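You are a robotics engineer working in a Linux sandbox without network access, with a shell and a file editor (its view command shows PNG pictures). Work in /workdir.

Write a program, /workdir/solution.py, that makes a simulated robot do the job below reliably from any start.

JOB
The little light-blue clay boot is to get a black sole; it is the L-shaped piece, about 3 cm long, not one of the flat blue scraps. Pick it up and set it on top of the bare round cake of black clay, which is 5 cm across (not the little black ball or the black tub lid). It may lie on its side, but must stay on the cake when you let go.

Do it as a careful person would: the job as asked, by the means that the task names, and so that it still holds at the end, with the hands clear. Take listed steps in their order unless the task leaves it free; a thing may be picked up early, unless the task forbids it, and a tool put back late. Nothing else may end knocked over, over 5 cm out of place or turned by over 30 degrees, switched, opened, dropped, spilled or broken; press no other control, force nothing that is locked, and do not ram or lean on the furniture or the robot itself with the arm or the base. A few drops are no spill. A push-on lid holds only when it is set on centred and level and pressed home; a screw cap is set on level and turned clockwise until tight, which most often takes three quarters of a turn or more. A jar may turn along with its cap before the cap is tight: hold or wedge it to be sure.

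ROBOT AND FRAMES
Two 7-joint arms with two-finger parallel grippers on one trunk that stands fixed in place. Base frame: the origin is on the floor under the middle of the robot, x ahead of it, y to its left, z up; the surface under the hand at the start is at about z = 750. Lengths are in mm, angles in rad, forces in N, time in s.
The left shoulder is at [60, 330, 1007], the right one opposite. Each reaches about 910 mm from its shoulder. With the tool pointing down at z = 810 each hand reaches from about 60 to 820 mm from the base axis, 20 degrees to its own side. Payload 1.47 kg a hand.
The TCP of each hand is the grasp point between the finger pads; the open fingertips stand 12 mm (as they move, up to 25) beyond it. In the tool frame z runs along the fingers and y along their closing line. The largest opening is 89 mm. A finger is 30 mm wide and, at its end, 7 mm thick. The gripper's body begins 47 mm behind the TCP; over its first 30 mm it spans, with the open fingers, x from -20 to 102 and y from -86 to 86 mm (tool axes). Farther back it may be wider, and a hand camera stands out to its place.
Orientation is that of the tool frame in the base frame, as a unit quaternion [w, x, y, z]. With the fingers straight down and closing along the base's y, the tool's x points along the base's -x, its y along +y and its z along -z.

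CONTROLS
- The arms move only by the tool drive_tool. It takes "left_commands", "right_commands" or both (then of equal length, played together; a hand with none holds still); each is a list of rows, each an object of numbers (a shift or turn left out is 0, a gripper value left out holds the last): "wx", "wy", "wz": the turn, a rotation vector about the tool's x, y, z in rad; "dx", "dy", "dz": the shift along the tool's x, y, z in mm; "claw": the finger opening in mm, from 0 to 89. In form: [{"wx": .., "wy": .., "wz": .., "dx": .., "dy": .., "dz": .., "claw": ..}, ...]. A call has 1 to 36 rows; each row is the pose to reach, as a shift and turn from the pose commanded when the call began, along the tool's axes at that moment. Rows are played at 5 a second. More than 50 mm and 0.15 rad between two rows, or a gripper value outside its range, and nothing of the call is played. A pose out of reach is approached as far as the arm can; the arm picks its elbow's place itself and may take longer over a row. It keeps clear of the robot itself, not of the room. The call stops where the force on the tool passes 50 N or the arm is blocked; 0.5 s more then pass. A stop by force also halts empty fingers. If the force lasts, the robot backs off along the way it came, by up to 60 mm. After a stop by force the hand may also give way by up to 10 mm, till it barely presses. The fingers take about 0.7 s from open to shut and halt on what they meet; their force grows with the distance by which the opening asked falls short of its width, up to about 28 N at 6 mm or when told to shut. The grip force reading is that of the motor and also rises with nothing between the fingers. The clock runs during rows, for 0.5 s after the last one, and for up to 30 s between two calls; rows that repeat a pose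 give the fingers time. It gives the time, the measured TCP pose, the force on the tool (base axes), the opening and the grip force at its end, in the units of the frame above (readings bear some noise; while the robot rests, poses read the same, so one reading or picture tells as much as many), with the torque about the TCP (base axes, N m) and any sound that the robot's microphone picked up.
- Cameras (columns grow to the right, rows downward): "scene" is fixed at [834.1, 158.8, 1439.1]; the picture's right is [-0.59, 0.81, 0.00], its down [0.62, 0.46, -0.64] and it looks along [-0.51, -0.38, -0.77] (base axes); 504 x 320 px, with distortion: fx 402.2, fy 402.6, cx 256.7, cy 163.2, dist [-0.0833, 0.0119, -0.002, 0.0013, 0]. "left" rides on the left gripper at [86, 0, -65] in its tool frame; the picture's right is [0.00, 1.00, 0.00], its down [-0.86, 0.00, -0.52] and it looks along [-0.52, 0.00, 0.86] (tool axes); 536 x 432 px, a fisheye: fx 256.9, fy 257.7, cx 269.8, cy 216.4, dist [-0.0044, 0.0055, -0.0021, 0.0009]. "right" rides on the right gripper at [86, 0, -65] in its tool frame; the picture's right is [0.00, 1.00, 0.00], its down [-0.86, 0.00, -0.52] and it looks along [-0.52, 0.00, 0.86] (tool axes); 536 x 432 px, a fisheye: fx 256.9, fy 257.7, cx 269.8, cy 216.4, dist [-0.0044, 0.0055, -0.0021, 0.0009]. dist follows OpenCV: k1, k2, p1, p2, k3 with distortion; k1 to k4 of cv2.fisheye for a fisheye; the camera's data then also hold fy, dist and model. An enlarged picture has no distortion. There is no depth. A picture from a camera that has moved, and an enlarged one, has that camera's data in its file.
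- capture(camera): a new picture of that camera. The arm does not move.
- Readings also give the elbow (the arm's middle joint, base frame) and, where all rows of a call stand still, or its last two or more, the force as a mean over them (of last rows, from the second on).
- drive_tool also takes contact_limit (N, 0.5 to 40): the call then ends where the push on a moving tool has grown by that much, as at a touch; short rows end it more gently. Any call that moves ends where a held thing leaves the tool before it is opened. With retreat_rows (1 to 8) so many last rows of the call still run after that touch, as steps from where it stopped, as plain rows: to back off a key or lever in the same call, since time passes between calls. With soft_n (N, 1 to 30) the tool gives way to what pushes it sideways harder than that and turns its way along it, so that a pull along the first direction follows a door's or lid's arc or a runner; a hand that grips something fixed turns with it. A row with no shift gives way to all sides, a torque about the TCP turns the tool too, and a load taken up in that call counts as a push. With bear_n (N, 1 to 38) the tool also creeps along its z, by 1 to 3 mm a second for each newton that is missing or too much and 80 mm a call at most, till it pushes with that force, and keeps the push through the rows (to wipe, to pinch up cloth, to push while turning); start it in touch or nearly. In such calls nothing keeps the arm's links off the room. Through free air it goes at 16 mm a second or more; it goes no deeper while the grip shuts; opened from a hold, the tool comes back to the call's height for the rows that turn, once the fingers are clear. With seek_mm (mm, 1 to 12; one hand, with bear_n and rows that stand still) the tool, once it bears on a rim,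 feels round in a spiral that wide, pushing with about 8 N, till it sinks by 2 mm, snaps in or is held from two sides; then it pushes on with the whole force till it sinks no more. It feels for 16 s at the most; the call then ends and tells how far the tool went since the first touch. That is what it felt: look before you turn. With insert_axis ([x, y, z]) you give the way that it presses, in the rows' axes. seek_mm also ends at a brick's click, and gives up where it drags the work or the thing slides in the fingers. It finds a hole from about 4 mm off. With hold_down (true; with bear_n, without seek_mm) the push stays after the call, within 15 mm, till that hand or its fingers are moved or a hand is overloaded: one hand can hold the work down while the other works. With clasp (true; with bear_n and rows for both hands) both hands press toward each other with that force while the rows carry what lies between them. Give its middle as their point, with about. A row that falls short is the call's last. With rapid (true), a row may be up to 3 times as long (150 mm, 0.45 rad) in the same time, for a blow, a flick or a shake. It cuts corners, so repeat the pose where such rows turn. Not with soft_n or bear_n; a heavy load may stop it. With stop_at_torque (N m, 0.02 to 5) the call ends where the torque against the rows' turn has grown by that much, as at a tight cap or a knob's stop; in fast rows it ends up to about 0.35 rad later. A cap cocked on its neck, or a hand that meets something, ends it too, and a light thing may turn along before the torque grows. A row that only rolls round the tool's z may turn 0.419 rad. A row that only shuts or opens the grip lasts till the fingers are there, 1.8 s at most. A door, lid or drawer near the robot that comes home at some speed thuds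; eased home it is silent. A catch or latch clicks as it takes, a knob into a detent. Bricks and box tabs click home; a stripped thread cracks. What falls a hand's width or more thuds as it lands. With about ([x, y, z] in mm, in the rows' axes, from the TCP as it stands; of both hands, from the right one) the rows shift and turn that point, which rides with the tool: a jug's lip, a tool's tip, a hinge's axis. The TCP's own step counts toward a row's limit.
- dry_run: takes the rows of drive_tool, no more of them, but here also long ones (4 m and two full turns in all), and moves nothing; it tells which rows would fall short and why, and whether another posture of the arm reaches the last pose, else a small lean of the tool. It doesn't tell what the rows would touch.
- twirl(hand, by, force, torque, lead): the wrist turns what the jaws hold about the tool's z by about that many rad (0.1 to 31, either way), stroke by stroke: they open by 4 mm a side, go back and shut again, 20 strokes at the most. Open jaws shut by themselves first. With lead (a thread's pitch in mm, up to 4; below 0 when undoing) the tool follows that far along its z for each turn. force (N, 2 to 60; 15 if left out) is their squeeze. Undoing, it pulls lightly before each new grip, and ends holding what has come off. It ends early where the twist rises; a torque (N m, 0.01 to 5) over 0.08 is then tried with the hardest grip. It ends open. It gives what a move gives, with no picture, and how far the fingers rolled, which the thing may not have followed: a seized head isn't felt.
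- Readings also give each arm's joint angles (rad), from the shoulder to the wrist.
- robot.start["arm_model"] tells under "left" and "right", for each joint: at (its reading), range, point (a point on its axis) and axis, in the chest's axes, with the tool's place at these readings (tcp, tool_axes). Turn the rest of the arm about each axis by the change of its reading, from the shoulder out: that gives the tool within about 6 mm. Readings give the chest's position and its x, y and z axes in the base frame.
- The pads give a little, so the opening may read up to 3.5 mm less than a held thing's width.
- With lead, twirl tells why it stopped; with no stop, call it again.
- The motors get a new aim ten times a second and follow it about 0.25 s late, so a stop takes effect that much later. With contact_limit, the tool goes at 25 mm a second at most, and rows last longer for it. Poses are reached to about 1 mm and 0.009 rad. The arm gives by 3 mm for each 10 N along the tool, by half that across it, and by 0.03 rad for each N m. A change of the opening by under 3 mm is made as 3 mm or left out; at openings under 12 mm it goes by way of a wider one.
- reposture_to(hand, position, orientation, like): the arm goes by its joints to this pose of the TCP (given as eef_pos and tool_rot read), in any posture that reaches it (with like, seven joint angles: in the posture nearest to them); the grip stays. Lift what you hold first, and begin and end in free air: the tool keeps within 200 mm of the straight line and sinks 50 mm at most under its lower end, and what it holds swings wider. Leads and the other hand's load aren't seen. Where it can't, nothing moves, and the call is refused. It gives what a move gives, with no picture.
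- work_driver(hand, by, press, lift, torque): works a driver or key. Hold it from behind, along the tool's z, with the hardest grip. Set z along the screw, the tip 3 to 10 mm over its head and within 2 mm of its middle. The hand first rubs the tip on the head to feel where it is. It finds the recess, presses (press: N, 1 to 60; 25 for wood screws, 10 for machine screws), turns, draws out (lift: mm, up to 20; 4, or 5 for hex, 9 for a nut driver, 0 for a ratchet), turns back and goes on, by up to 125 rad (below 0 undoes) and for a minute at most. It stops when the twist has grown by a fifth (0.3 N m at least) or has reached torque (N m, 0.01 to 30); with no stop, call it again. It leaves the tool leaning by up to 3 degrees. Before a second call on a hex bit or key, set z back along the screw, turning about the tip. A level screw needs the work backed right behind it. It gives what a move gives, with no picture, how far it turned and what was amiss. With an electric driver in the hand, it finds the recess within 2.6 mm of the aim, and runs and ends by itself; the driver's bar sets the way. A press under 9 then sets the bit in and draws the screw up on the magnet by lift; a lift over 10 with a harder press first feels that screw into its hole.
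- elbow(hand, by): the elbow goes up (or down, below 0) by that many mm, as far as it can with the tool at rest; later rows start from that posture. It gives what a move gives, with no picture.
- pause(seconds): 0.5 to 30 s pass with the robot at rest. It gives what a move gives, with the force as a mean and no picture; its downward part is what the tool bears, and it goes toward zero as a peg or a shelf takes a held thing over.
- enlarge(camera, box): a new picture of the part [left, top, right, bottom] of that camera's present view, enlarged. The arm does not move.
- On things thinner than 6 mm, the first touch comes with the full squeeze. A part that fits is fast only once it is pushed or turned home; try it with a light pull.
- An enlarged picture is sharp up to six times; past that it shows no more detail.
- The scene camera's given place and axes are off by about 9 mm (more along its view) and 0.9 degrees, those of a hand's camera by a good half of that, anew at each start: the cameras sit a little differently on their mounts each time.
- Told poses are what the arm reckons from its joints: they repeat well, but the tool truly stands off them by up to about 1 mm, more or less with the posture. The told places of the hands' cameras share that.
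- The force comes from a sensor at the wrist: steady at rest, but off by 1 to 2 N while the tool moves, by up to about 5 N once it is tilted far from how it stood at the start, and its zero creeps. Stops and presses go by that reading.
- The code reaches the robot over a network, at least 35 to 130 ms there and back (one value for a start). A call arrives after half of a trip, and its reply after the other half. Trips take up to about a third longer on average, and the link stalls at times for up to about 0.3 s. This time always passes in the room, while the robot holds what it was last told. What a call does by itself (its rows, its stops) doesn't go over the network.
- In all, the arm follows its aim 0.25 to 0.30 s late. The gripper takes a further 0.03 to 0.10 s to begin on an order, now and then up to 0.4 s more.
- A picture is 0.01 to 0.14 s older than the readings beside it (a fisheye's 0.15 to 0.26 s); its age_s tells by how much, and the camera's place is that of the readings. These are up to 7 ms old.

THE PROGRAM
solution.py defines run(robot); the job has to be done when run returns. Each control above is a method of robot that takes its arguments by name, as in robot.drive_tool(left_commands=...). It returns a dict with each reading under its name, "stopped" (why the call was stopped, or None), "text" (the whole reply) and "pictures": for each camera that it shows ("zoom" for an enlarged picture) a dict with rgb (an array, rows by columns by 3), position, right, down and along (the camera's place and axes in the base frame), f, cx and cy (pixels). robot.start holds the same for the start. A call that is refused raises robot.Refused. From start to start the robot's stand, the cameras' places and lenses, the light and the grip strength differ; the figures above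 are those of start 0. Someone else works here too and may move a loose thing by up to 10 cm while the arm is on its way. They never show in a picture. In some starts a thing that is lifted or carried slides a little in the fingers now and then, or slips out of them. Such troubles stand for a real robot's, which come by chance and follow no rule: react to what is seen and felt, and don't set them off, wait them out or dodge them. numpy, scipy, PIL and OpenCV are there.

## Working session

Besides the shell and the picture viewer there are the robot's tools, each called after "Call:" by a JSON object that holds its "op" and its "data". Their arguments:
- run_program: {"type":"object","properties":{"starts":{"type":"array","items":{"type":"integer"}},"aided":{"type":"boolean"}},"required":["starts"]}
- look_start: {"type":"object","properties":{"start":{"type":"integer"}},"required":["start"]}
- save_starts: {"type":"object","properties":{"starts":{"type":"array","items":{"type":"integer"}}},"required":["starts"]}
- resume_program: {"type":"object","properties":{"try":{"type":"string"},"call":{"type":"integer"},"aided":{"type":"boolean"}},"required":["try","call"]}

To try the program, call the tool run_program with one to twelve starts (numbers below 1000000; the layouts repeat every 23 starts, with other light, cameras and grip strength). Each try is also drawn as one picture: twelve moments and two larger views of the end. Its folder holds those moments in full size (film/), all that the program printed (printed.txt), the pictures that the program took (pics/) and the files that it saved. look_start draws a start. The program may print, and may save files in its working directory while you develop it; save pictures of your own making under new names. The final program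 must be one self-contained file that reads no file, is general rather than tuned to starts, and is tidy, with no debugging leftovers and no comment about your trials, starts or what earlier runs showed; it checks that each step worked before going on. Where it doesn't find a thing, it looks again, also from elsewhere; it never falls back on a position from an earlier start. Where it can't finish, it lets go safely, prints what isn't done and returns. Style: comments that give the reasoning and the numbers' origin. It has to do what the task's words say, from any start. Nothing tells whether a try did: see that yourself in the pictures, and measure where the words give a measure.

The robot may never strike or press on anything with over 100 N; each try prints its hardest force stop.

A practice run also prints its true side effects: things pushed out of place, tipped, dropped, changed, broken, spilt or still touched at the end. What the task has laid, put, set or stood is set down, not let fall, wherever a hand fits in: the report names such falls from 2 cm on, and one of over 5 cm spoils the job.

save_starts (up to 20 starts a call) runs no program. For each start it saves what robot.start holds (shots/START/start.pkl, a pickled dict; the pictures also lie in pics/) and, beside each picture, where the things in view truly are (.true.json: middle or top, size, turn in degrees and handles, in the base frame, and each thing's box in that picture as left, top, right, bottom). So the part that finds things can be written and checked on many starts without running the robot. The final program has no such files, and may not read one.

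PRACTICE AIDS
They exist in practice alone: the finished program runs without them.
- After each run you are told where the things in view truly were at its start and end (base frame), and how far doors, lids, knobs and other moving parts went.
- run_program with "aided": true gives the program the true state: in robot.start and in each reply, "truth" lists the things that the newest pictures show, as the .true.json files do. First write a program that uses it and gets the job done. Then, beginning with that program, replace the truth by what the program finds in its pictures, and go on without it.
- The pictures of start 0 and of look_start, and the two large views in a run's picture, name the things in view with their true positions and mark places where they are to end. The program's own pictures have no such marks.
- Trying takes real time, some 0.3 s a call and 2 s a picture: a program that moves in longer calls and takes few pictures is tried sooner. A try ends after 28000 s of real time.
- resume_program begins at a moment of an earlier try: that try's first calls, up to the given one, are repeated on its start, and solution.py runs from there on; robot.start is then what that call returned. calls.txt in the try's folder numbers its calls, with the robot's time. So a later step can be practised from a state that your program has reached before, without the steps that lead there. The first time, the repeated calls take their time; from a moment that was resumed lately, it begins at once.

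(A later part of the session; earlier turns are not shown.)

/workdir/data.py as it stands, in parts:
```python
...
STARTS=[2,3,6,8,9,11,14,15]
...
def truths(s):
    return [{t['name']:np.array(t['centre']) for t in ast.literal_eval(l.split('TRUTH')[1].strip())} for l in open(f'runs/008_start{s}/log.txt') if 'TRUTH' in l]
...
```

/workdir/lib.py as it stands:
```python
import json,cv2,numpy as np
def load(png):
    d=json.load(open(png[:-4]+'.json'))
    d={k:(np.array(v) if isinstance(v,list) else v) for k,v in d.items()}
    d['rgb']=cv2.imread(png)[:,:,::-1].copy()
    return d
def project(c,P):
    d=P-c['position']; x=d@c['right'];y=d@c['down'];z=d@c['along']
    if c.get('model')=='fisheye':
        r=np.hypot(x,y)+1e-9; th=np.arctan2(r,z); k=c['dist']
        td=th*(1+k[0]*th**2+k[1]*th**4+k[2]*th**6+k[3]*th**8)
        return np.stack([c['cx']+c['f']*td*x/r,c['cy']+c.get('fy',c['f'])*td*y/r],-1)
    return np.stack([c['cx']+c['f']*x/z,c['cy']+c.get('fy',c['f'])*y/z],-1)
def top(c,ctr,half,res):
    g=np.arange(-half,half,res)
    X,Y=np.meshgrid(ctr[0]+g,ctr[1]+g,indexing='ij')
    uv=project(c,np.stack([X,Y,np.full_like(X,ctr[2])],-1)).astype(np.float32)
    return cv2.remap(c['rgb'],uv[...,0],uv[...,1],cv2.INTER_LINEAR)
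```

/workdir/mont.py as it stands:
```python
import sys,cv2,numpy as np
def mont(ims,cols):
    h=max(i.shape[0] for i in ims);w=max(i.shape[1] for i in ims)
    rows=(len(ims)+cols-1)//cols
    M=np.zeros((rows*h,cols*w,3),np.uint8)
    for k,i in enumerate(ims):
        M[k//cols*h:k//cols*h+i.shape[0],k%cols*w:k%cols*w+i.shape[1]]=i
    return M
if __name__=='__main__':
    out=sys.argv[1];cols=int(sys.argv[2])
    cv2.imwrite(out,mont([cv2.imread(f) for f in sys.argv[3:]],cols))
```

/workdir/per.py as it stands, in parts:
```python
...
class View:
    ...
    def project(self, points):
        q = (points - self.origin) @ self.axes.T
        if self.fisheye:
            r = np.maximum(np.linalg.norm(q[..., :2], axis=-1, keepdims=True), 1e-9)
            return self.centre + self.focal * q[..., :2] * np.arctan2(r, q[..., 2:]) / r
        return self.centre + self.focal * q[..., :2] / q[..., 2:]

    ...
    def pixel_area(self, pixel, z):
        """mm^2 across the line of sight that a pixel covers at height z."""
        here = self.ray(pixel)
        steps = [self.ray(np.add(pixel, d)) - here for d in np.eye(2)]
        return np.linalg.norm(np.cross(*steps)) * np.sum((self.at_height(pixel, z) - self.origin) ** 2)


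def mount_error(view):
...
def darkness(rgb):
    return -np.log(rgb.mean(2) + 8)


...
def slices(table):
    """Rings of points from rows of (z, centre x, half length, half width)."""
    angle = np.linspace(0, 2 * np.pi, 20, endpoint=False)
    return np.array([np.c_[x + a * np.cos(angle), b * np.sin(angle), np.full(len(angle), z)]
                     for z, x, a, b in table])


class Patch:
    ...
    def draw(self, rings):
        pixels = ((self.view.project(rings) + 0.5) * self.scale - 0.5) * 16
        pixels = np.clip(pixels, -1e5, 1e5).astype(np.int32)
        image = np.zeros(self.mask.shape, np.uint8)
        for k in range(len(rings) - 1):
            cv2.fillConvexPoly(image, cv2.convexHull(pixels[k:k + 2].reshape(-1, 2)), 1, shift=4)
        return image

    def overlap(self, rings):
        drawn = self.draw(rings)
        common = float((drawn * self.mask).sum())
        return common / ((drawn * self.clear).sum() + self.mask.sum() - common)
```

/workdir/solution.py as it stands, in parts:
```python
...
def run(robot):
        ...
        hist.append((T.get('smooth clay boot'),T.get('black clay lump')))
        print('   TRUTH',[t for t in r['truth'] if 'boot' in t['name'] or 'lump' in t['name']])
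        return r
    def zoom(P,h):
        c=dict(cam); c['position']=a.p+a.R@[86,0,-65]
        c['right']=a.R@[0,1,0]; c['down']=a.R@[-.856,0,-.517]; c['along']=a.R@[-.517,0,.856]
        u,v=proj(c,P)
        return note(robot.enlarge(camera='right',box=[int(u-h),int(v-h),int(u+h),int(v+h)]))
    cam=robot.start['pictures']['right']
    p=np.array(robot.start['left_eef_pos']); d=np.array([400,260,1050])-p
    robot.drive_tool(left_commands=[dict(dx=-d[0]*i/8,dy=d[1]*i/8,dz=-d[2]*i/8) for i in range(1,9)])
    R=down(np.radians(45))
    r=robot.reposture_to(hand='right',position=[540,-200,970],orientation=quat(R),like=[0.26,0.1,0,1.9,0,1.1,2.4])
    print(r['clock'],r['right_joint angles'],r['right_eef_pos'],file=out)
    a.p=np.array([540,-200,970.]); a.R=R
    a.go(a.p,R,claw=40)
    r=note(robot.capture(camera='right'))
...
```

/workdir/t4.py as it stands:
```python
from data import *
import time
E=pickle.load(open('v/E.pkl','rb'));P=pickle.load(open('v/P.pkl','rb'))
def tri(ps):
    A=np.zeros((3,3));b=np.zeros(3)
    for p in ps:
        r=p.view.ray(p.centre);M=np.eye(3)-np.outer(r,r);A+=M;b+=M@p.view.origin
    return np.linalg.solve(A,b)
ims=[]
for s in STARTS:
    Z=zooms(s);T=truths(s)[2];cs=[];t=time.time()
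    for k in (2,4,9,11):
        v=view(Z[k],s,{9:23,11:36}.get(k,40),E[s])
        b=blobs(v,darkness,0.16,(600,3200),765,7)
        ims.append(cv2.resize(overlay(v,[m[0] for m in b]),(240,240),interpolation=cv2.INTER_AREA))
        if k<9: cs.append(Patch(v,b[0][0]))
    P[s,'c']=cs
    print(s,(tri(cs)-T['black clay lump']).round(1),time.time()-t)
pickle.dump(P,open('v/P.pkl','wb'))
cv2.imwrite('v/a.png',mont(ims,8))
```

View /workdir/v/a.png

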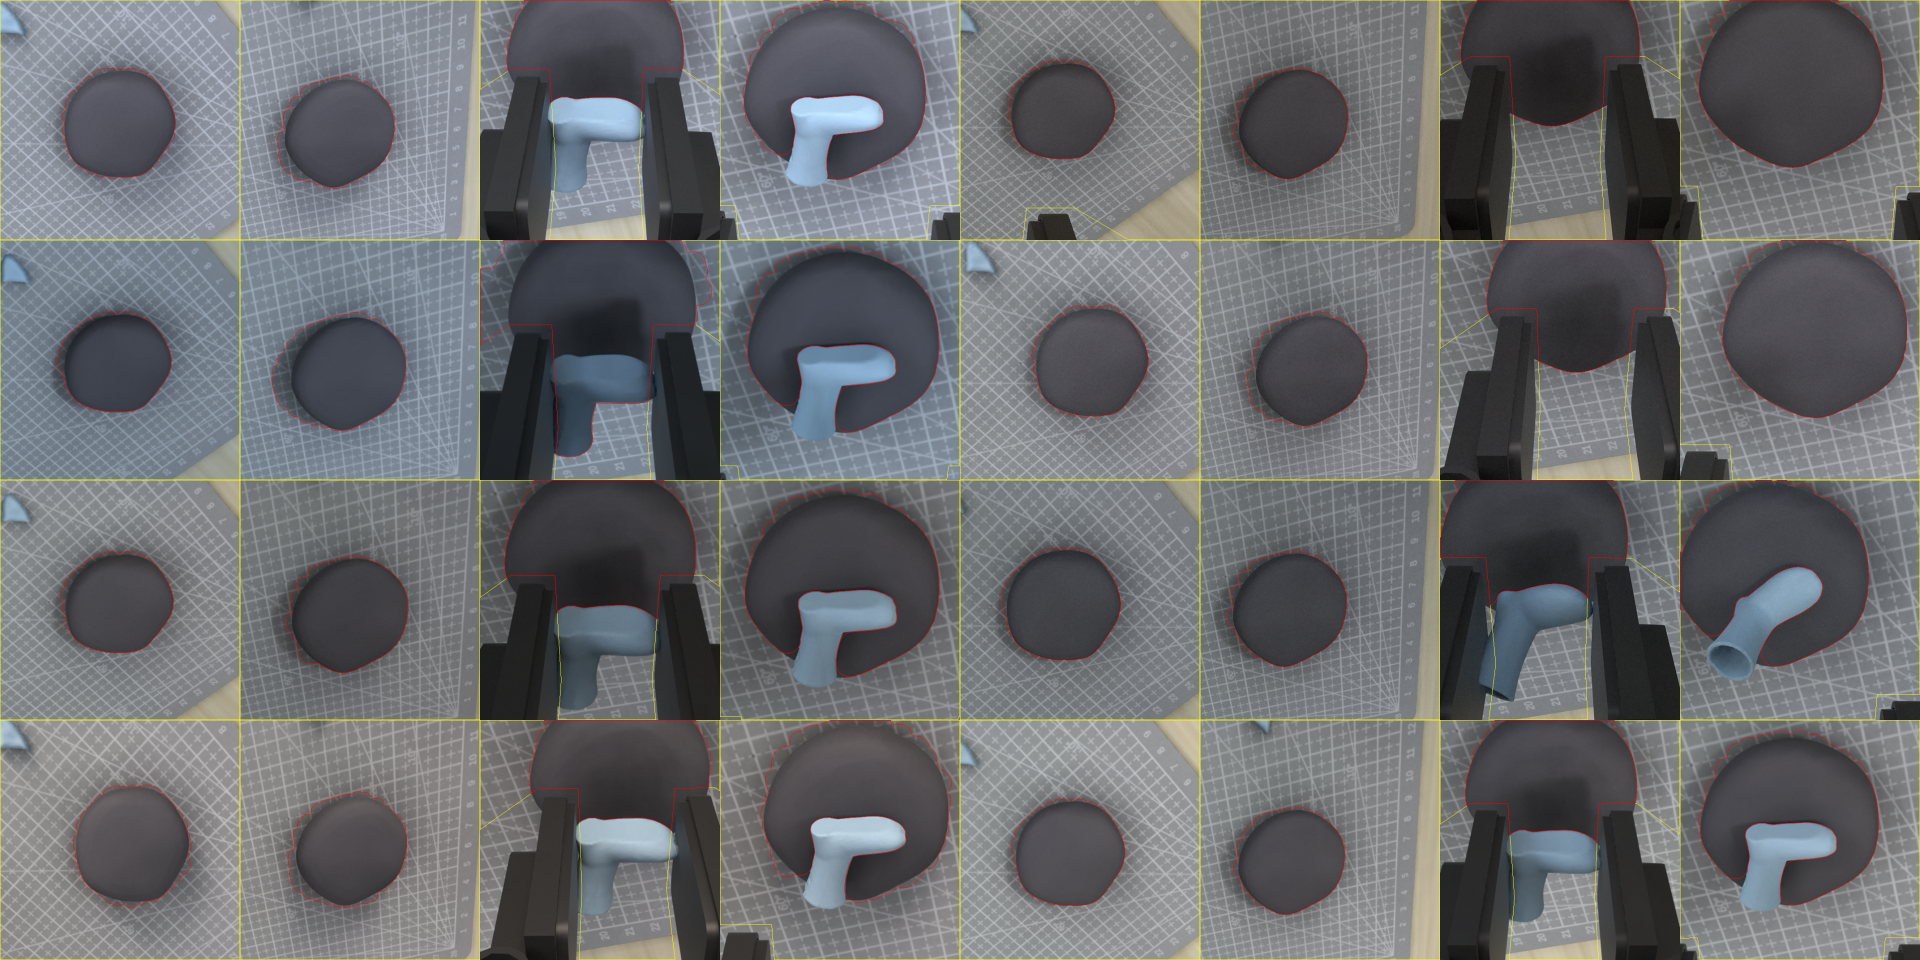

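```bash
cd /workdir && python3 - <<'E'
s=open('per.py').read()
s=s.replace('''    return -np.log(rgb.mean(2) + 8)
''','''    light = np.log(rgb.mean(2) + 8)
    return -light - 3 * cv2.morphologyEx(light, cv2.MORPH_GRADIENT, np.ones((3, 3), np.uint8))
''')
open('per.py','w').write(s)
E
python3 t4.py
```

```text
2 [-1.8  1.2 -4.2] 0.28121447563171387
3 [ 0.6 -1.3 -4.4] 0.29506421089172363
6 [-1.7  0.5 -0.8] 0.3125603199005127
8 [-1.2 -0.5 -2.3] 0.3033785820007324
9 [-0.4 -0.8 -5.5] 0.31819629669189453
11 [ 1.5 -2.1 -0.3] 0.3184971809387207
14 [ 1.1 -1.  -2.5] 0.30092835426330566
15 [ 0.  -0.5 -3.8] 0.2995598316192627
```

View /workdir/v/a.png

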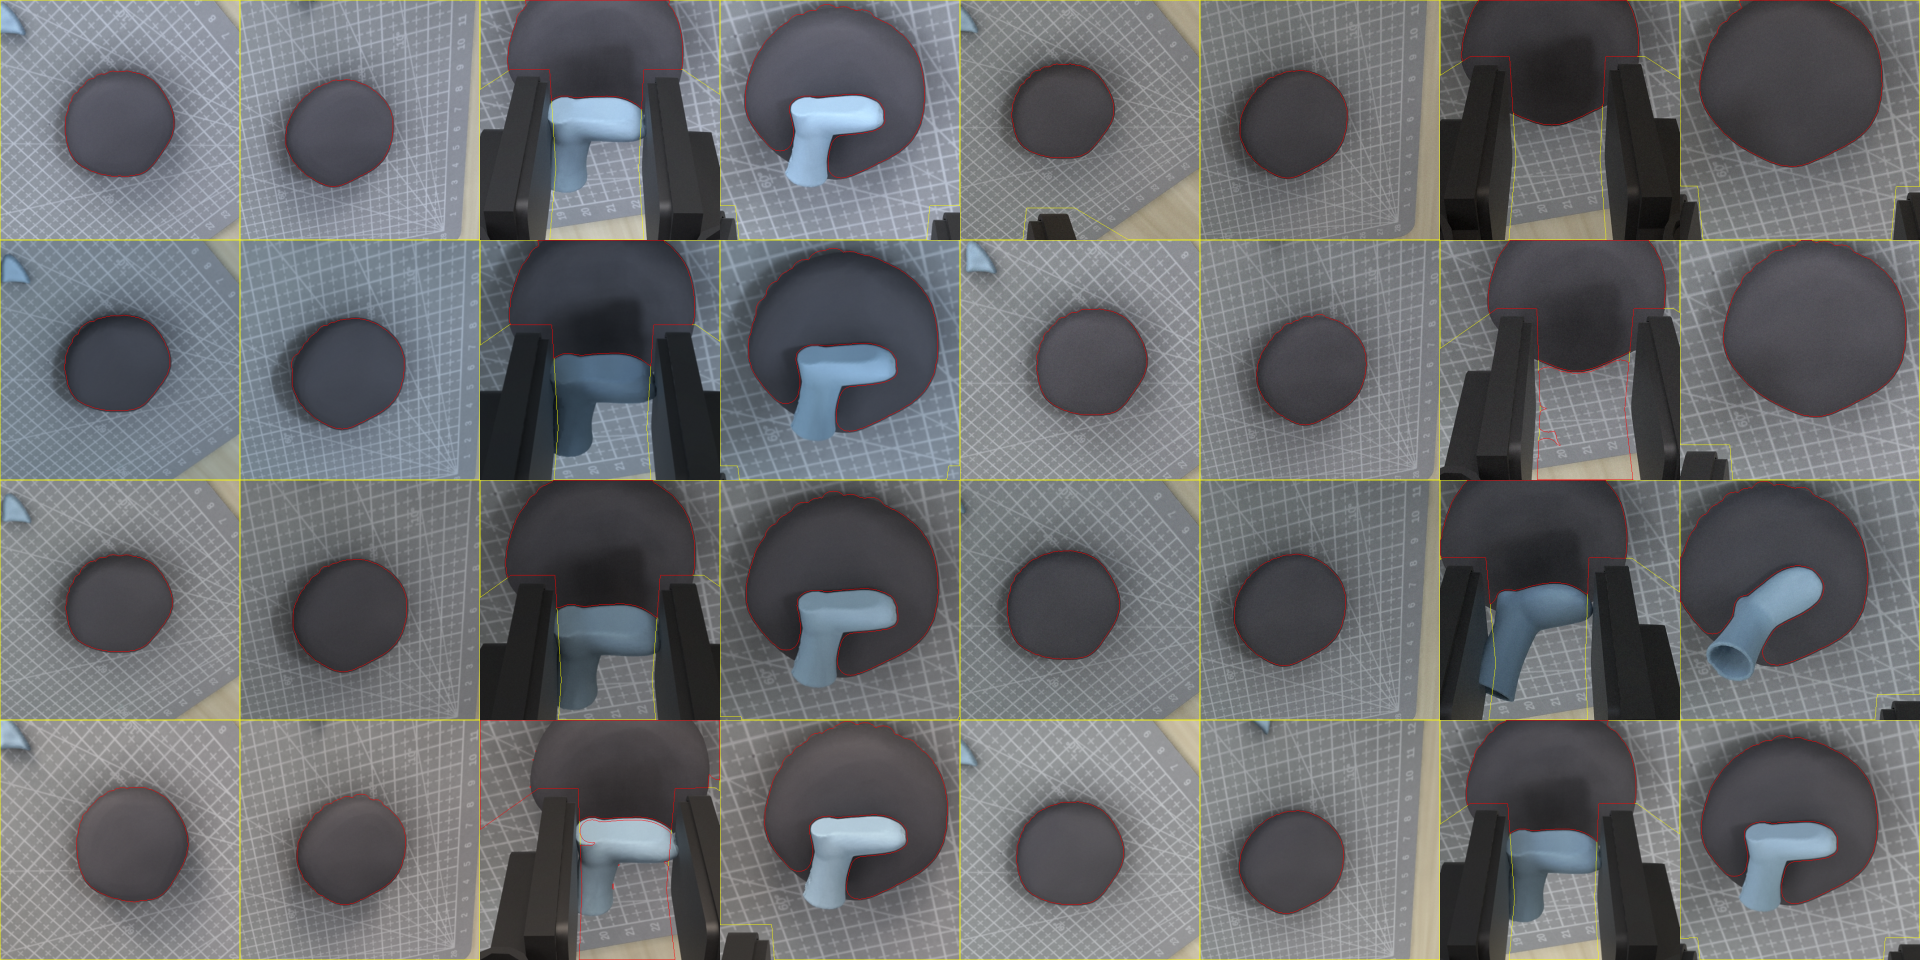

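```bash
cd /workdir && cat > t5.py <<'E'
from data import *
import time
P=pickle.load(open('v/P.pkl','rb'))
np.set_printoptions(suppress=True,precision=1,linewidth=160)
def place(tab,q): return slices(tab)@Rotation.from_euler('ZYX',q[3:6],degrees=True).as_matrix().T+q[:3]
def nm(f,x,steps,n):
    x=np.array(x,float)
    r=minimize(f,x,method='Nelder-Mead',options=dict(initial_simplex=np.vstack([x,x+np.diag(steps)]),maxfev=n,xatol=.02,fatol=1e-4,adaptive=True)); return r.x,r.fun
tab=np.array([[-11,0,11,4],[-10.5,0,12,5],[-6,0,12,5.7],[-2.5,-2,9,4],[-1.5,-6,4.7,4.5],[3,-7,4.7,4.6],[11,-8.5,5.7,5.7]])
Q={s:np.r_[truths(s)[2]['smooth clay boot'],166,0,90] for s in STARTS}
for it in range(6):
    for s in STARTS:
        q,f=nm(lambda x:-np.mean([p.overlap(place(tab,np.r_[x,0,90])) for p in P[s]]),Q[s][:4],[1,1,1,3],200); Q[s][:4]=q
    f=lambda x:-np.mean([p.overlap(place(x.reshape(-1,4),Q[s])) for s in STARTS for p in P[s]])
    x=tab.ravel().copy();b=f(x)
    for st in(.6,.25,.1):
        for i in range(len(x)):
            for d in(st,-st):
                while True:
                    y=x.copy();y[i]+=d;c=f(y)
                    if c<b-1e-5:x,b=y,c
                    else:break
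    tab=x.reshape(-1,4);print(it,b)
print(tab)
for s in STARTS: print(s,Q[s][:3]-truths(s)[2]['smooth clay boot'],Q[s][3],[round(p.overlap(place(tab,Q[s])),3) for p in P[s]])
ims=[]
for s in (2,9):
  for p in P[s]:
    d=p.draw(place(tab,Q[s]));im=np.dstack([d*255,p.mask*255,p.mask*255]).astype(np.uint8);ims.append(cv2.resize(im,(360,360),interpolation=0))
cv2.imwrite('v/a.png',mont(ims,3))
# cake
tab=np.array([[-11,0,19,19],[-7,0,24,24],[0,0,25,25],[6,0,22,22],[11,0,12,12.]])
for s in STARTS:
    T=truths(s)[2]['black clay lump']
    q,f=nm(lambda x:-np.mean([p.overlap(place(tab,np.r_[x,0,0,0])) for p in P[s,'c']]),T,[2,2,2],200)
    print(s,q-T,round(f,3))
E
time python3 t5.py
```

```text
0 -0.9315459
1 -0.9348275
2 -0.9349144
3 -0.9349597
4 -0.93502474
5 -0.9352684
[[-11.1   1.   10.    3.8]
 [ -9.9   0.2  12.3   5.2]
 [ -5.8   0.7  12.    5.1]
 [ -6.4  -2.6   8.8   5.1]
 [ -1.6  -6.    4.8   3.1]
 [  2.3  -7.    4.7   5.2]
 [ 11.3  -8.5   5.7   5.7]]
2 [-0.3  6.2 -2.1] 157.58498188053676 [np.float32(0.904), np.float32(0.945), np.float32(0.875)]
3 [ 1.1  5.2 -1.2] 158.48284018603977 [np.float32(0.921), np.float32(0.936), np.float32(0.946)]
6 [-0.4  7.7 -2.8] 158.71026190128816 [np.float32(0.931), np.float32(0.946), np.float32(0.945)]
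8 [ 0.4  6.3 -3.3] 158.16774953001465 [np.float32(0.931), np.float32(0.947), np.float32(0.946)]
9 [ 1.   4.9 -1.8] 158.31592428180204 [np.float32(0.928), np.float32(0.942), np.float32(0.945)]
11 [ 1.   4.2 -1. ] 158.21956958774643 [np.float32(0.935), np.float32(0.943), np.float32(0.95)]
14 [ 1.2  5.5 -1.8] 157.94894065509743 [np.float32(0.916), np.float32(0.948), np.float32(0.946)]
15 [ 0.5  4.6 -0.1] 157.39778580094938 [np.float32(0.933), np.float32(0.94), np.float32(0.948)]
2 [-1.1  1.6 -0.5] -0.965
3 [ 1.2 -0.5 -3.1] -0.95
6 [-0.9  1.6  0.8] -0.962
8 [-0.5  0.4 -0.4] -0.968
9 [ 0.1 -0.2 -3. ] -0.967
11 [ 2.1 -0.8  0.7] -0.964
14 [ 1.8 -0.4  0.1] -0.966
15 [ 0.7 -0.4 -0.2] -0.953
real	0m10.263s
user	0m10.413s
sys	0m0.044s
```

View /workdir/v/a.png

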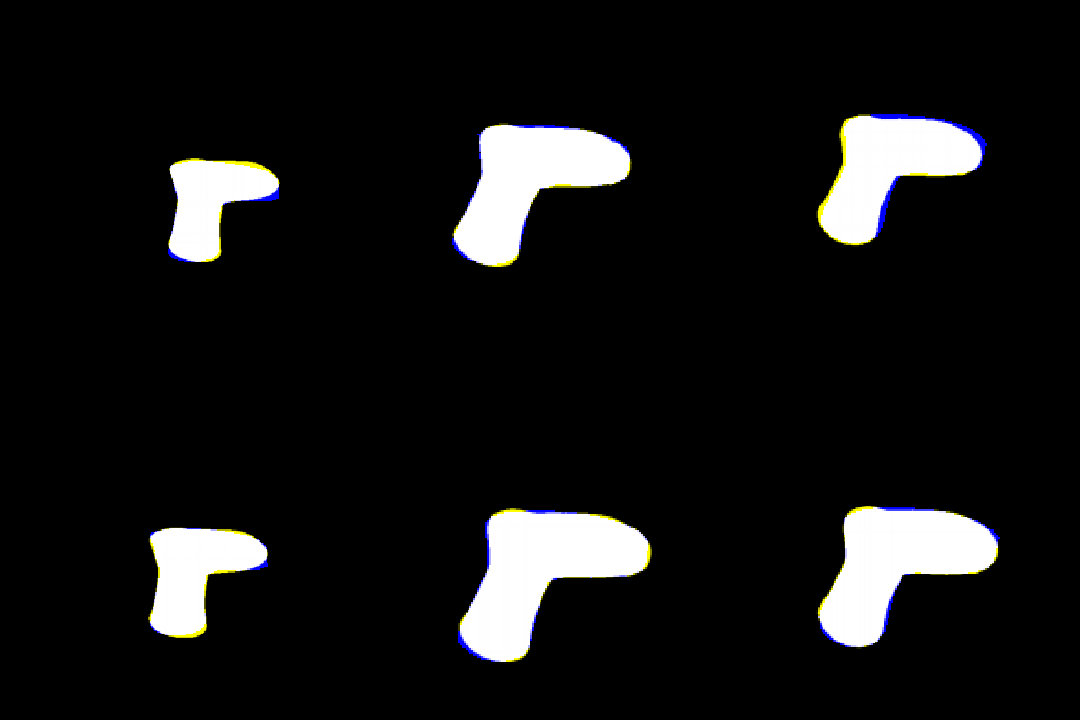

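```bash
cd /workdir && cat > mot.py <<'E'


def fingers_down(yaw):
    return Rotation.from_euler("z", yaw, degrees=True).as_matrix() @ np.diag([-1.0, 1.0, -1.0])


class Hand:
    def __init__(self, robot, side):
        self.robot, self.side = robot, side
        self.yaw = 0.0
        self.mount_error = np.zeros(3)
        self.note(robot.start)

    def note(self, reply):
        self.tcp = np.array(reply[f"{self.side}_eef_pos"], float)
        self.tool = Rotation.from_quat(np.roll(reply[f"{self.side}_tool_rot"], -1)).as_matrix()
        self.opening = reply[f"{self.side}_opening"]
        yaw = np.degrees(np.arctan2(-self.tool[0, 1], self.tool[1, 1]))
        self.yaw += (yaw - self.yaw + 180) % 360 - 180
        return reply

    def drive(self, rows, **options):
        return self.note(self.robot.drive_tool(**{f"{self.side}_commands": rows}, **options))

    def row(self, position, yaw):
        shift = self.tool.T @ (position - self.tcp)
        turn = Rotation.from_matrix(self.tool.T @ fingers_down(yaw)).as_rotvec()
        return dict(zip(("dx", "dy", "dz", "wx", "wy", "wz"), np.r_[shift, turn].tolist()))

    def move(self, position, yaw=None, step=30.0, **options):
        start, goal = np.r_[self.tcp, self.yaw], np.r_[position, self.yaw if yaw is None else yaw]
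        count = int(max(np.linalg.norm((goal - start)[:3]) / step, abs(goal - start)[3] / 7.5)) + 1
        path = np.linspace(start, goal, count + 1)[1:]
        for first in range(0, count, 20):
            rows = [self.row(pose[:3], pose[3]) for pose in path[first:first + 20]]
            if self.drive(rows + rows[-1:] * 2, **options)["stopped"]:
                return False
        return np.linalg.norm(self.tcp - goal[:3]) < 3 and abs(self.yaw - goal[3]) < 3

    def grip(self, opening):
        self.drive([{"claw": float(opening)}] * 4)

    def look(self):
        picture = self.note(self.robot.capture(camera=self.side))["pictures"][self.side]
        return self.view(picture)

    def view(self, picture):
        return View(picture, self.tcp, self.tool, self.opening, self.mount_error)

    def zoom(self, point, radius):
        lens = self.lens.moved(self.tcp, self.tool)
E
cat > dev1.py <<'E'

import pickle,sys
def run(robot):
    L=Hand(robot,'left'); H=Hand(robot,'right')
    b=np.array([t for t in robot.start['truth'] if 'boot' in t['name']][0]['centre'],float)
    print(L.move([400,260,1050]))
    q=np.roll(Rotation.from_matrix(fingers_down(76)).as_quat(),1).tolist()
    H.note(robot.reposture_to(hand='right',position=[470,-200,970],orientation=q,like=[0.26,0.1,0,1.9,0,1.1,2.2]))
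    H.grip(40)
    def zoom(P,r):
        v=H.look(); c=v.project(P); h=r/np.sqrt(v.pixel_area(c,P[2]))
        box=[int(c[0]-h),int(c[1]-h),int(c[0]+h),int(c[1]+h)]
        try: z=H.view(robot.enlarge(camera='right',box=box)['pictures']['zoom'])
        except robot.Refused as e: print(box,e); return None
        return z
    v=H.view(robot.enlarge(camera='right',box=[195,190,345,340])['pictures']['zoom'])
    H.mount_error,sc=mount_error(v); print(H.mount_error,sc)
    r=robot.dry_run(right_commands=[H.row(H.tcp,y) for y in (30,0,-30)]); print({k:v for k,v in r.items() if k!='pictures'})
    r=robot.dry_run(right_commands=[H.row(H.tcp,y) for y in (160,250,340)]); print(r['text'])
    for box in ([0,150,80,230],[-20,150,60,230],[230,0,310,80],[60,20,140,100]):
        try:
            p=robot.enlarge(camera='right',box=box)['pictures']['zoom']; print(box,p['rgb'].shape,p['f'],p['cx'],p['cy'])
        except robot.Refused as e: print(box,e)
    V=[zoom(b,35)]
    for dx,dy,z,yaw in [(-110,-20,890,76),(-63,0,890,90),(0,10,890,90),(30,50,890,90),(0,86,890,90),(-63,0,890,180),(-13,19,890,180),(-63,0,890,270),(0,14,890,270),(-60,0,890,330)]:
        ok=H.move([b[0]+dx,b[1]+dy,z],yaw)
        if not ok: print('short',H.tcp,H.yaw)
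        V.append(zoom(b,30))
    H.move([540,-200,930],76)
    pickle.dump([v.__dict__ for v in V if v],open('V.pkl','wb')); pickle.dump(b,open('b.pkl','wb'))
E
cat per.py mot.py dev1.py > solution.py
```

```text
(no output)
```

Call:
{"op": "run_program", "data": {"starts": [2,3], "aided": true}}

```text
start 2: the program crashed; ended at 7 s after 11 calls; force stops 0; side effects: none; picture: runs/009_start2/film.png
truly, at the start (base frame, mm): smooth clay boot middle [663.0, -189.0, 783.0]; black clay lump middle [530.0, -160.0, 764.0]; lamp head middle [702.0, -390.0, 1115.0], turned to 15.0 degrees (shut 0.0, open 30.0); tablet next key middle [607.0, -568.0, 852.0], slid to -0.0 (shut 0.0, open 1.0); tablet back key middle [595.0, -556.0, 827.0], slid to -0.0 (shut 0.0, open 1.0); white tablet middle [658.0, -494.0, 818.0], turned -136.0 degrees; tablet holder middle [661.0, -497.0, 817.0], turned to 0.1 degrees (shut 0.0, open -45.0); tablet power key middle [577.0, -537.0, 787.0], slid to -0.0 (shut 0.0, open 1.0); steel detail rod middle [594.0, -370.0, 756.0], turned 36.0 degrees; green modelling tool middle [533.0, -328.0, 756.0], turned 37.0 degrees; pink tablet case middle [627.0, -462.0, 756.0], turned -136.0 degrees; big clay offcut middle [602.0, -327.0, 755.0]; tablet case stand middle [674.0, -511.0, 794.0], turned to 0.0 degrees (shut 0.0, open -40.0); grey craft mat middle [615.0, -299.0, 751.0], turned -90.0 degrees; bead bowl middle [490.0, -590.0, 767.0], turned -90.0 degrees; blue clay ball middle [515.0, 35.0, 769.0]
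truly, at the end (base frame, mm): smooth clay boot middle [663.0, -189.0, 783.0]; black clay lump middle [530.0, -160.0, 764.0]; pointed clay offcut middle [535.0, -229.0, 755.0]; clay trimming middle [505.0, -294.0, 754.0], turned -90.0 degrees; green modelling tool middle [533.0, -328.0, 756.0], turned 37.0 degrees; grey craft mat middle [615.0, -299.0, 751.0], turned -90.0 degrees; clay trimming middle [624.0, -292.0, 754.0], turned -90.0 degrees; oval clay offcut middle [648.0, -236.0, 755.0]; big clay offcut middle [602.0, -327.0, 755.0]; pink clay bead middle [720.0, -158.0, 837.0], turned -108.0 degrees; offcut tub lid middle [510.0, 355.0, 792.0], turned -82.0 degrees; steel detail rod middle [594.0, -370.0, 756.0], turned 36.0 degrees; pink bead stick middle [721.0, -158.0, 796.0], turned -108.0 degrees; beige clay bead middle [736.0, -112.0, 837.0], turned -108.0 degrees; blue clay ball middle [515.0, 35.0, 769.0]; clear rolling paddle middle [515.0, 245.0, 767.0], turned -94.0 degrees
truly, parts that move: lamp head turns from 0 (shut) to 30 (open) degrees: 15 at the start, 15 to 15 on the way, 15 at the end; tablet next key slides from 0 (shut) to 1 (open) mm: -0 at the start, -0 to -0 on the way, -0 at the end; tablet back key slides from 0 (shut) to 1 (open) mm: -0 at the start, -0 to -0 on the way, -0 at the end; tablet holder turns from 0 (shut) to -45 (open) degrees: 0.1 at the start, 0.1 to 0.1 on the way, 0.1 at the end; tablet power key slides from 0 (shut) to 1 (open) mm: -0 at the start, -0 to -0 on the way, -0 at the end; tablet case stand turns from 0 (shut) to -40 (open) degrees: 0 at the start, 0 to 0 on the way, 0 at the end
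, 'size': [21.0, 21.0, 23.0], 'yaw': -108.0, 'tilt': 1, 'foot_top_z': [826.0, 849.0]}, {'name': 'offcut tub lid', 'centre': [510.0, 355.0, 792.0], 'size': [78.0, 78.0, 10.0], 'yaw': -82.0, 'tilt': 0, 'foot_top_z': [787.0, 797.0]}, {'name': 'steel detail rod', 'centre': [594.0, -370.0, 756.0], 'size': [148.0, 7.0, 7.0], 'yaw': 36.0, 'tilt': 1, 'foot_top_z': [751.0, 762.0]}, {'name': 'pink bead stick', 'centre': [721.0, -158.0, 796.0], 'size': [4.0, 4.0, 79.0], 'yaw': -108.0, 'tilt': 1, 'foot_top_z': [757.0, 836.0]}, {'name': 'beige clay bead', 'centre': [736.0, -112.0, 837.0], 'size': [21.0, 21.0, 23.0], 'yaw': -108.0, 'tilt': 1, 'foot_top_z': [826.0, 849.0]}, {'name': 'blue clay ball', 'centre': [515.0, 35.0, 769.0], 'corners': [[526.0, 29.0, 766.0], [521.0, 47.0, 768.0], [503.0, 41.0, 766.0], [508.0, 23.0, 767.0]], 'top_z': 781.0}, {'name': 'clear rolling paddle', 'centre': [515.0, 245.0, 767.0], 'size': [75.0, 110.0, 34.0], 'yaw': -94.0, 'tilt': 0, 'foot_top_z': [750.0, 784.0]}, {'name': 'offcut tub', 'centre': [510.0, 355.0, 772.0], 'size': [70.0, 70.0, 43.0], 'yaw': -82.0, 'tilt': 0, 'foot_top_z': [750.0, 793.0]}, {'name': 'wooden drying board', 'centre': [717.0, -144.0, 765.0], 'size': [160.0, 100.0, 25.0], 'yaw': -108.0, 'tilt': 0, 'foot_top_z': [753.0, 778.0]}, {'name': 'black clay ball', 'centre': [588.0, 25.0, 765.0], 'corners': [[595.0, 20.0, 765.0], [592.0, 33.0, 763.0], [580.0, 26.0, 765.0], [584.0, 17.0, 763.0]], 'top_z': 773.0}]}
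every row is in reach
[0, 150, 80, 230] (536, 536, 3) 591.4 1076.0 374.0
[-20, 150, 60, 230] -20 is not a number from 0 to 536
[230, 0, 310, 80] (536, 536, 3) 984.9 266.8 1112.6
[60, 20, 140, 100] (536, 536, 3) 600.1 896.4 847.4
Traceback (most recent call last):
  File "solution.py", line 219, in run
    V=[zoom(b,35)]
       ~~~~^^^^^^
  File "solution.py", line 206, in zoom
    v=H.look(); c=v.project(P); h=r/np.sqrt(v.pixel_area(c,P[2]))
  File "solution.py", line 188, in look
    picture = self.note(self.robot.capture(camera=self.side))["pictures"][self.side]
              ~~~~~~~~~^^^^^^^^^^^^^^^^^^^^^^^^^^^^^^^^^^^^^^
  File "solution.py", line 159, in note
    self.tcp = np.array(reply[f"{self.side}_eef_pos"], float)
                        ~~~~~^^^^^^^^^^^^^^^^^^^^^^^^
KeyError: 'right_eef_pos'

start 3: the program crashed; ended at 12 s after 11 calls; force stops 0; side effects: none; picture: runs/009_start3/film.png
truly, at the start (base frame, mm): smooth clay boot middle [663.0, -139.0, 783.0]; black clay lump middle [530.0, -110.0, 764.0]; tablet next key middle [607.0, -518.0, 852.0], slid to -0.0 (shut 0.0, open 1.0); tablet back key middle [595.0, -506.0, 827.0], slid to -0.0 (shut 0.0, open 1.0); green modelling tool middle [533.0, -278.0, 756.0], turned 37.0 degrees; tablet power key middle [577.0, -487.0, 787.0], slid to -0.0 (shut 0.0, open 1.0); steel detail rod middle [594.0, -320.0, 756.0], turned 36.0 degrees; blue clay ball middle [515.0, 85.0, 769.0]; white tablet middle [658.0, -444.0, 818.0], turned -136.0 degrees; bead bowl middle [490.0, -540.0, 767.0], turned -90.0 degrees; tablet holder middle [661.0, -447.0, 817.0], turned to 0.1 degrees (shut 0.0, open -45.0); big clay offcut middle [602.0, -277.0, 755.0]; white work tile middle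 [545.0, 110.0, 753.0], turned -88.0 degrees; lamp head middle [702.0, -340.0, 1115.0], turned to 15.0 degrees (shut 0.0, open 30.0); pink tablet case middle [627.0, -412.0, 756.0], turned -136.0 degrees; pink clay ball middle [580.0, 145.0, 768.0]
truly, at the end (base frame, mm): smooth clay boot middle [663.0, -139.0, 783.0]; black clay lump middle [530.0, -110.0, 764.0]; pointed clay offcut middle [535.0, -179.0, 755.0]; green modelling tool middle [533.0, -278.0, 756.0], turned 37.0 degrees; big clay offcut middle [602.0, -277.0, 755.0]; grey craft mat middle [615.0, -249.0, 751.0], turned -90.0 degrees; steel detail rod middle [594.0, -320.0, 756.0], turned 36.0 degrees; oval clay offcut middle [648.0, -186.0, 755.0]; pink clay bead middle [720.0, -108.0, 837.0], turned -108.0 degrees; lamp head middle [702.0, -340.0, 1115.0], turned to 15.0 degrees (shut 0.0, open 30.0); offcut tub lid middle [510.0, 405.0, 792.0], turned -82.0 degrees; clear rolling paddle middle [515.0, 295.0, 767.0], turned -94.0 degrees; pink bead stick middle [721.0, -108.0, 796.0], turned -108.0 degrees; clear clay roller middle [545.0, 213.0, 762.0], turned -89.0 degrees; beige clay bead middle [736.0, -62.0, 837.0], turned -108.0 degrees; offcut tub middle [510.0, 405.0, 772.0], turned -82.0 degrees
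truly, parts that move: tablet next key slides from 0 (shut) to 1 (open) mm: -0 at the start, -0 to -0 on the way, -0 at the end; tablet back key slides from 0 (shut) to 1 (open) mm: -0 at the start, -0 to -0 on the way, -0 at the end; tablet power key slides from 0 (shut) to 1 (open) mm: -0 at the start, -0 to -0 on the way, -0 at the end; tablet holder turns from 0 (shut) to -45 (open) degrees: 0.1 at the start, 0.1 to 0.1 on the way, 0.1 at the end; lamp head turns from 0 (shut) to 30 (open) degrees: 15 at the start, 15 to 15 on the way, 15 at the end; tablet case stand turns from 0 (shut) to -40 (open) degrees: 0 at the start, 0 to 0 on the way, 0 at the end
 'size': [148.0, 7.0, 7.0], 'yaw': 36.0, 'tilt': 1, 'foot_top_z': [751.0, 762.0]}, {'name': 'pink clay bead', 'centre': [720.0, -108.0, 837.0], 'size': [21.0, 21.0, 23.0], 'yaw': -108.0, 'tilt': 1, 'foot_top_z': [826.0, 849.0]}, {'name': 'lamp head', 'centre': [702.0, -340.0, 1115.0], 'handles': [[703.0, -437.0, 1089.0]], 'moves': 'turns', 'axis': [1.0, 0.0, 0.0], 'pivot': [703.0, -340.0, 1115.0], 'now': 15.0, 'shut_open': [0.0, 30.0]}, {'name': 'offcut tub lid', 'centre': [510.0, 405.0, 792.0], 'size': [78.0, 78.0, 10.0], 'yaw': -82.0, 'tilt': 0, 'foot_top_z': [787.0, 797.0]}, {'name': 'clear rolling paddle', 'centre': [515.0, 295.0, 767.0], 'size': [75.0, 110.0, 34.0], 'yaw': -94.0, 'tilt': 0, 'foot_top_z': [750.0, 784.0]}, {'name': 'pink bead stick', 'centre': [721.0, -108.0, 796.0], 'size': [4.0, 4.0, 79.0], 'yaw': -108.0, 'tilt': 1, 'foot_top_z': [757.0, 836.0]}, {'name': 'clear clay roller', 'centre': [545.0, 213.0, 762.0], 'size': [25.0, 160.0, 25.0], 'yaw': -89.0, 'tilt': 9, 'foot_top_z': [748.0, 777.0]}, {'name': 'beige clay bead', 'centre': [736.0, -62.0, 837.0], 'size': [21.0, 21.0, 23.0], 'yaw': -108.0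, 'tilt': 1, 'foot_top_z': [826.0, 849.0]}, {'name': 'offcut tub', 'centre': [510.0, 405.0, 772.0], 'size': [70.0, 70.0, 43.0], 'yaw': -82.0, 'tilt': 0, 'foot_top_z': [750.0, 793.0]}, {'name': 'wooden drying board', 'centre': [718.0, -94.0, 765.0], 'size': [160.0, 100.0, 25.0], 'yaw': -108.0, 'tilt': 0, 'foot_top_z': [753.0, 778.0]}]}
every row is in reach
[0, 150, 80, 230] (536, 536, 3) 591.4 1076.0 374.0
[-20, 150, 60, 230] -20 is not a number from 0 to 536
[230, 0, 310, 80] (536, 536, 3) 984.9 266.8 1112.6
[60, 20, 140, 100] (536, 536, 3) 600.1 896.4 847.4
Traceback (most recent call last):
  File "solution.py", line 219, in run
    V=[zoom(b,35)]
       ~~~~^^^^^^
  File "solution.py", line 206, in zoom
    v=H.look(); c=v.project(P); h=r/np.sqrt(v.pixel_area(c,P[2]))
  File "solution.py", line 188, in look
    picture = self.note(self.robot.capture(camera=self.side))["pictures"][self.side]
              ~~~~~~~~~^^^^^^^^^^^^^^^^^^^^^^^^^^^^^^^^^^^^^^
  File "solution.py", line 159, in note
    self.tcp = np.array(reply[f"{self.side}_eef_pos"], float)
                        ~~~~~^^^^^^^^^^^^^^^^^^^^^^^^
KeyError: 'right_eef_pos'
```

```bash
cd /workdir && cut -c1-700 runs/009_start2/printed.txt | head -5; sed -i 's/picture = self.note(self.robot.capture(camera=self.side))\["pictures"\]\[self.side\]/picture = self.robot.capture(camera=self.side)["pictures"][self.side]/' mot.py && python3 - <<'E'
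s=open('dev1.py').read()
a=s.index("    r=robot.dry_run(right_commands=[H.row(H.tcp,y) for y in (30");b=s.index("    V=[zoom")
s=s[:a]+'''    for t in (40,70,100,-200,-260,-290):
        r=robot.dry_run(right_commands=[dict(wz=float(np.radians(t)))]); print(t,{k:v for k,v in r.items() if k not in('pictures','truth')})
'''+s[b:]
open('dev1.py','w').write(s)
E
cat per.py mot.py dev1.py > solution.py
```

```text
True
[ 2.16255635  0.70136771 -5.70338342] 0.6834023
{'stopped': None, 'text': 'every row is in reach', 'every row is in reach': '', 'truth': [{'name': 'smooth clay boot', 'centre': [663.0, -189.0, 783.0], 'corners': [[676.0, -185.0, 783.0], [651.0, -186.0, 783.0], [649.0, -188.0, 784.0], [670.0, -197.0, 785.0]], 'top_z': 789.0}, {'name': 'black clay lump', 'centre': [530.0, -160.0, 764.0], 'corners': [[555.0, -167.0, 764.0], [538.0, -135.0, 764.0], [506.0, -153.0, 764.0], [524.0, -184.0, 764.0]], 'top_z': 775.0}, {'name': 'pointed clay offcut', 'centre': [535.0, -229.0, 755.0], 'corners': [[541.0, -228.0, 754.0], [535.0, -221.0, 756.0], [531.0, -230.0, 755.0], [532.0, -235.0, 755.0]], 'top_z': 758.0}, {'name': 'green modelling tool', 'centre'
every row is in reach
[0, 150, 80, 230] (536, 536, 3) 591.4 1076.0 374.0
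```

Call:
{"op": "run_program", "data": {"starts": [2,3], "aided": true}}

```text
start 2: the program ran to its end; ended at 38 s after 44 calls; force stops 0; side effects: none; picture: runs/010_start2/film.png
truly, at the start (base frame, mm): smooth clay boot middle [663.0, -189.0, 783.0]; black clay lump middle [530.0, -160.0, 764.0]; lamp head middle [702.0, -390.0, 1115.0], turned to 15.0 degrees (shut 0.0, open 30.0); tablet next key middle [607.0, -568.0, 852.0], slid to -0.0 (shut 0.0, open 1.0); tablet back key middle [595.0, -556.0, 827.0], slid to -0.0 (shut 0.0, open 1.0); white tablet middle [658.0, -494.0, 818.0], turned -136.0 degrees; tablet holder middle [661.0, -497.0, 817.0], turned to 0.1 degrees (shut 0.0, open -45.0); tablet power key middle [577.0, -537.0, 787.0], slid to -0.0 (shut 0.0, open 1.0); steel detail rod middle [594.0, -370.0, 756.0], turned 36.0 degrees; green modelling tool middle [533.0, -328.0, 756.0], turned 37.0 degrees; pink tablet case middle [627.0, -462.0, 756.0], turned -136.0 degrees; big clay offcut middle [602.0, -327.0, 755.0]; tablet case stand middle [674.0, -511.0, 794.0], turned to 0.0 degrees (shut 0.0, open -40.0); grey craft mat middle [615.0, -299.0, 751.0], turned -90.0 degrees; bead bowl middle [490.0, -590.0, 767.0], turned -90.0 degrees; blue clay ball middle [515.0, 35.0, 769.0]
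truly, at the end (base frame, mm): smooth clay boot middle [663.0, -189.0, 783.0]; black clay lump middle [530.0, -160.0, 764.0]; pointed clay offcut middle [535.0, -229.0, 755.0]; clay trimming middle [505.0, -294.0, 754.0], turned -90.0 degrees; pink clay bead middle [720.0, -158.0, 837.0], turned -108.0 degrees; oval clay offcut middle [648.0, -236.0, 755.0]; green modelling tool middle [533.0, -328.0, 756.0], turned 37.0 degrees; clay trimming middle [624.0, -292.0, 754.0], turned -90.0 degrees; clay trimming middle [600.0, -309.0, 753.0], turned -90.0 degrees; grey craft mat middle [615.0, -299.0, 751.0], turned -90.0 degrees; clay trimming middle [672.0, -222.0, 753.0], turned -90.0 degrees; big clay offcut middle [602.0, -327.0, 755.0]; pink bead stick middle [721.0, -158.0, 796.0], turned -108.0 degrees; beige clay bead middle [736.0, -112.0, 837.0], turned -108.0 degrees; wooden drying board middle [717.0, -144.0, 765.0], turned -108.0 degrees; steel detail rod middle [594.0, -370.0, 756.0], turned 36.0 degrees
truly, parts that move: lamp head turns from 0 (shut) to 30 (open) degrees: 15 at the start, 15 to 15 on the way, 15 at the end; tablet next key slides from 0 (shut) to 1 (open) mm: -0 at the start, -0 to -0 on the way, -0 at the end; tablet back key slides from 0 (shut) to 1 (open) mm: -0 at the start, -0 to -0 on the way, -0 at the end; tablet holder turns from 0 (shut) to -45 (open) degrees: 0.1 at the start, 0.1 to 0.1 on the way, 0.1 at the end; tablet power key slides from 0 (shut) to 1 (open) mm: -0 at the start, -0 to -0 on the way, -0 at the end; tablet case stand turns from 0 (shut) to -40 (open) degrees: 0 at the start, 0 to 0 on the way, 0 at the end
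True
[ 2.16255635  0.70136771 -5.70338342] 0.6834023
40 {'stopped': None, 'text': 'every row is in reach', 'every row is in reach': ''}
70 {'stopped': None, 'text': 'every row is in reach', 'every row is in reach': ''}
100 {'stopped': None, 'text': 'every row is in reach', 'every row is in reach': ''}
-200 {'stopped': None, 'text': 'every row is in reach', 'every row is in reach': ''}
-260 {'stopped': None, 'text': 'every row is in reach', 'every row is in reach': ''}
-290 {'stopped': None, 'text': 'every row is in reach', 'every row is in reach': ''}

start 3: the program ran to its end; ended at 45 s after 44 calls; force stops 0; side effects: none; picture: runs/010_start3/film.png
truly, at the start (base frame, mm): smooth clay boot middle [663.0, -139.0, 783.0]; black clay lump middle [530.0, -110.0, 764.0]; tablet next key middle [607.0, -518.0, 852.0], slid to -0.0 (shut 0.0, open 1.0); tablet back key middle [595.0, -506.0, 827.0], slid to -0.0 (shut 0.0, open 1.0); green modelling tool middle [533.0, -278.0, 756.0], turned 37.0 degrees; tablet power key middle [577.0, -487.0, 787.0], slid to -0.0 (shut 0.0, open 1.0); steel detail rod middle [594.0, -320.0, 756.0], turned 36.0 degrees; blue clay ball middle [515.0, 85.0, 769.0]; white tablet middle [658.0, -444.0, 818.0], turned -136.0 degrees; bead bowl middle [490.0, -540.0, 767.0], turned -90.0 degrees; tablet holder middle [661.0, -447.0, 817.0], turned to 0.1 degrees (shut 0.0, open -45.0); big clay offcut middle [602.0, -277.0, 755.0]; white work tile middle [545.0, 110.0, 753.0], turned -88.0 degrees; lamp head middle [702.0, -340.0, 1115.0], turned to 15.0 degrees (shut 0.0, open 30.0); pink tablet case middle [627.0, -412.0, 756.0], turned -136.0 degrees; pink clay ball middle [580.0, 145.0, 768.0]
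truly, at the end (base frame, mm): smooth clay boot middle [663.0, -139.0, 783.0]; black clay lump middle [530.0, -110.0, 764.0]; pointed clay offcut middle [535.0, -179.0, 755.0]; clay trimming middle [505.0, -244.0, 754.0], turned -90.0 degrees; green modelling tool middle [533.0, -278.0, 756.0], turned 37.0 degrees; clay trimming middle [624.0, -242.0, 754.0], turned -90.0 degrees; grey craft mat middle [615.0, -249.0, 751.0], turned -90.0 degrees; big clay offcut middle [602.0, -277.0, 755.0]; oval clay offcut middle [648.0, -186.0, 755.0]; steel detail rod middle [594.0, -320.0, 756.0], turned 36.0 degrees; clay trimming middle [672.0, -172.0, 753.0], turned -90.0 degrees; pink clay bead middle [720.0, -108.0, 837.0], turned -108.0 degrees; pink bead stick middle [721.0, -108.0, 796.0], turned -108.0 degrees; beige clay bead middle [736.0, -62.0, 837.0], turned -108.0 degrees; wooden drying board middle [718.0, -94.0, 765.0], turned -108.0 degrees; beige bead stick middle [737.0, -61.0, 796.0], turned -108.0 degrees
truly, parts that move: tablet next key slides from 0 (shut) to 1 (open) mm: -0 at the start, -0 to -0 on the way, -0 at the end; tablet back key slides from 0 (shut) to 1 (open) mm: -0 at the start, -0 to -0 on the way, -0 at the end; tablet power key slides from 0 (shut) to 1 (open) mm: -0 at the start, -0 to -0 on the way, -0 at the end; tablet holder turns from 0 (shut) to -45 (open) degrees: 0.1 at the start, 0.1 to 0.1 on the way, 0.1 at the end; lamp head turns from 0 (shut) to 30 (open) degrees: 15 at the start, 15 to 15 on the way, 15 at the end; tablet case stand turns from 0 (shut) to -40 (open) degrees: 0 at the start, 0 to 0 on the way, 0 at the end
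True
[-1.00195926 -0.01364638 -6.67252233] 0.70663136
40 {'stopped': None, 'text': 'every row is in reach', 'every row is in reach': ''}
70 {'stopped': None, 'text': 'every row is in reach', 'every row is in reach': ''}
100 {'stopped': None, 'text': 'every row is in reach', 'every row is in reach': ''}
-200 {'stopped': None, 'text': 'every row is in reach', 'every row is in reach': ''}
-260 {'stopped': None, 'text': 'every row is in reach', 'every row is in reach': ''}
-290 {'stopped': None, 'text': 'every row is in reach', 'every row is in reach': ''}
```

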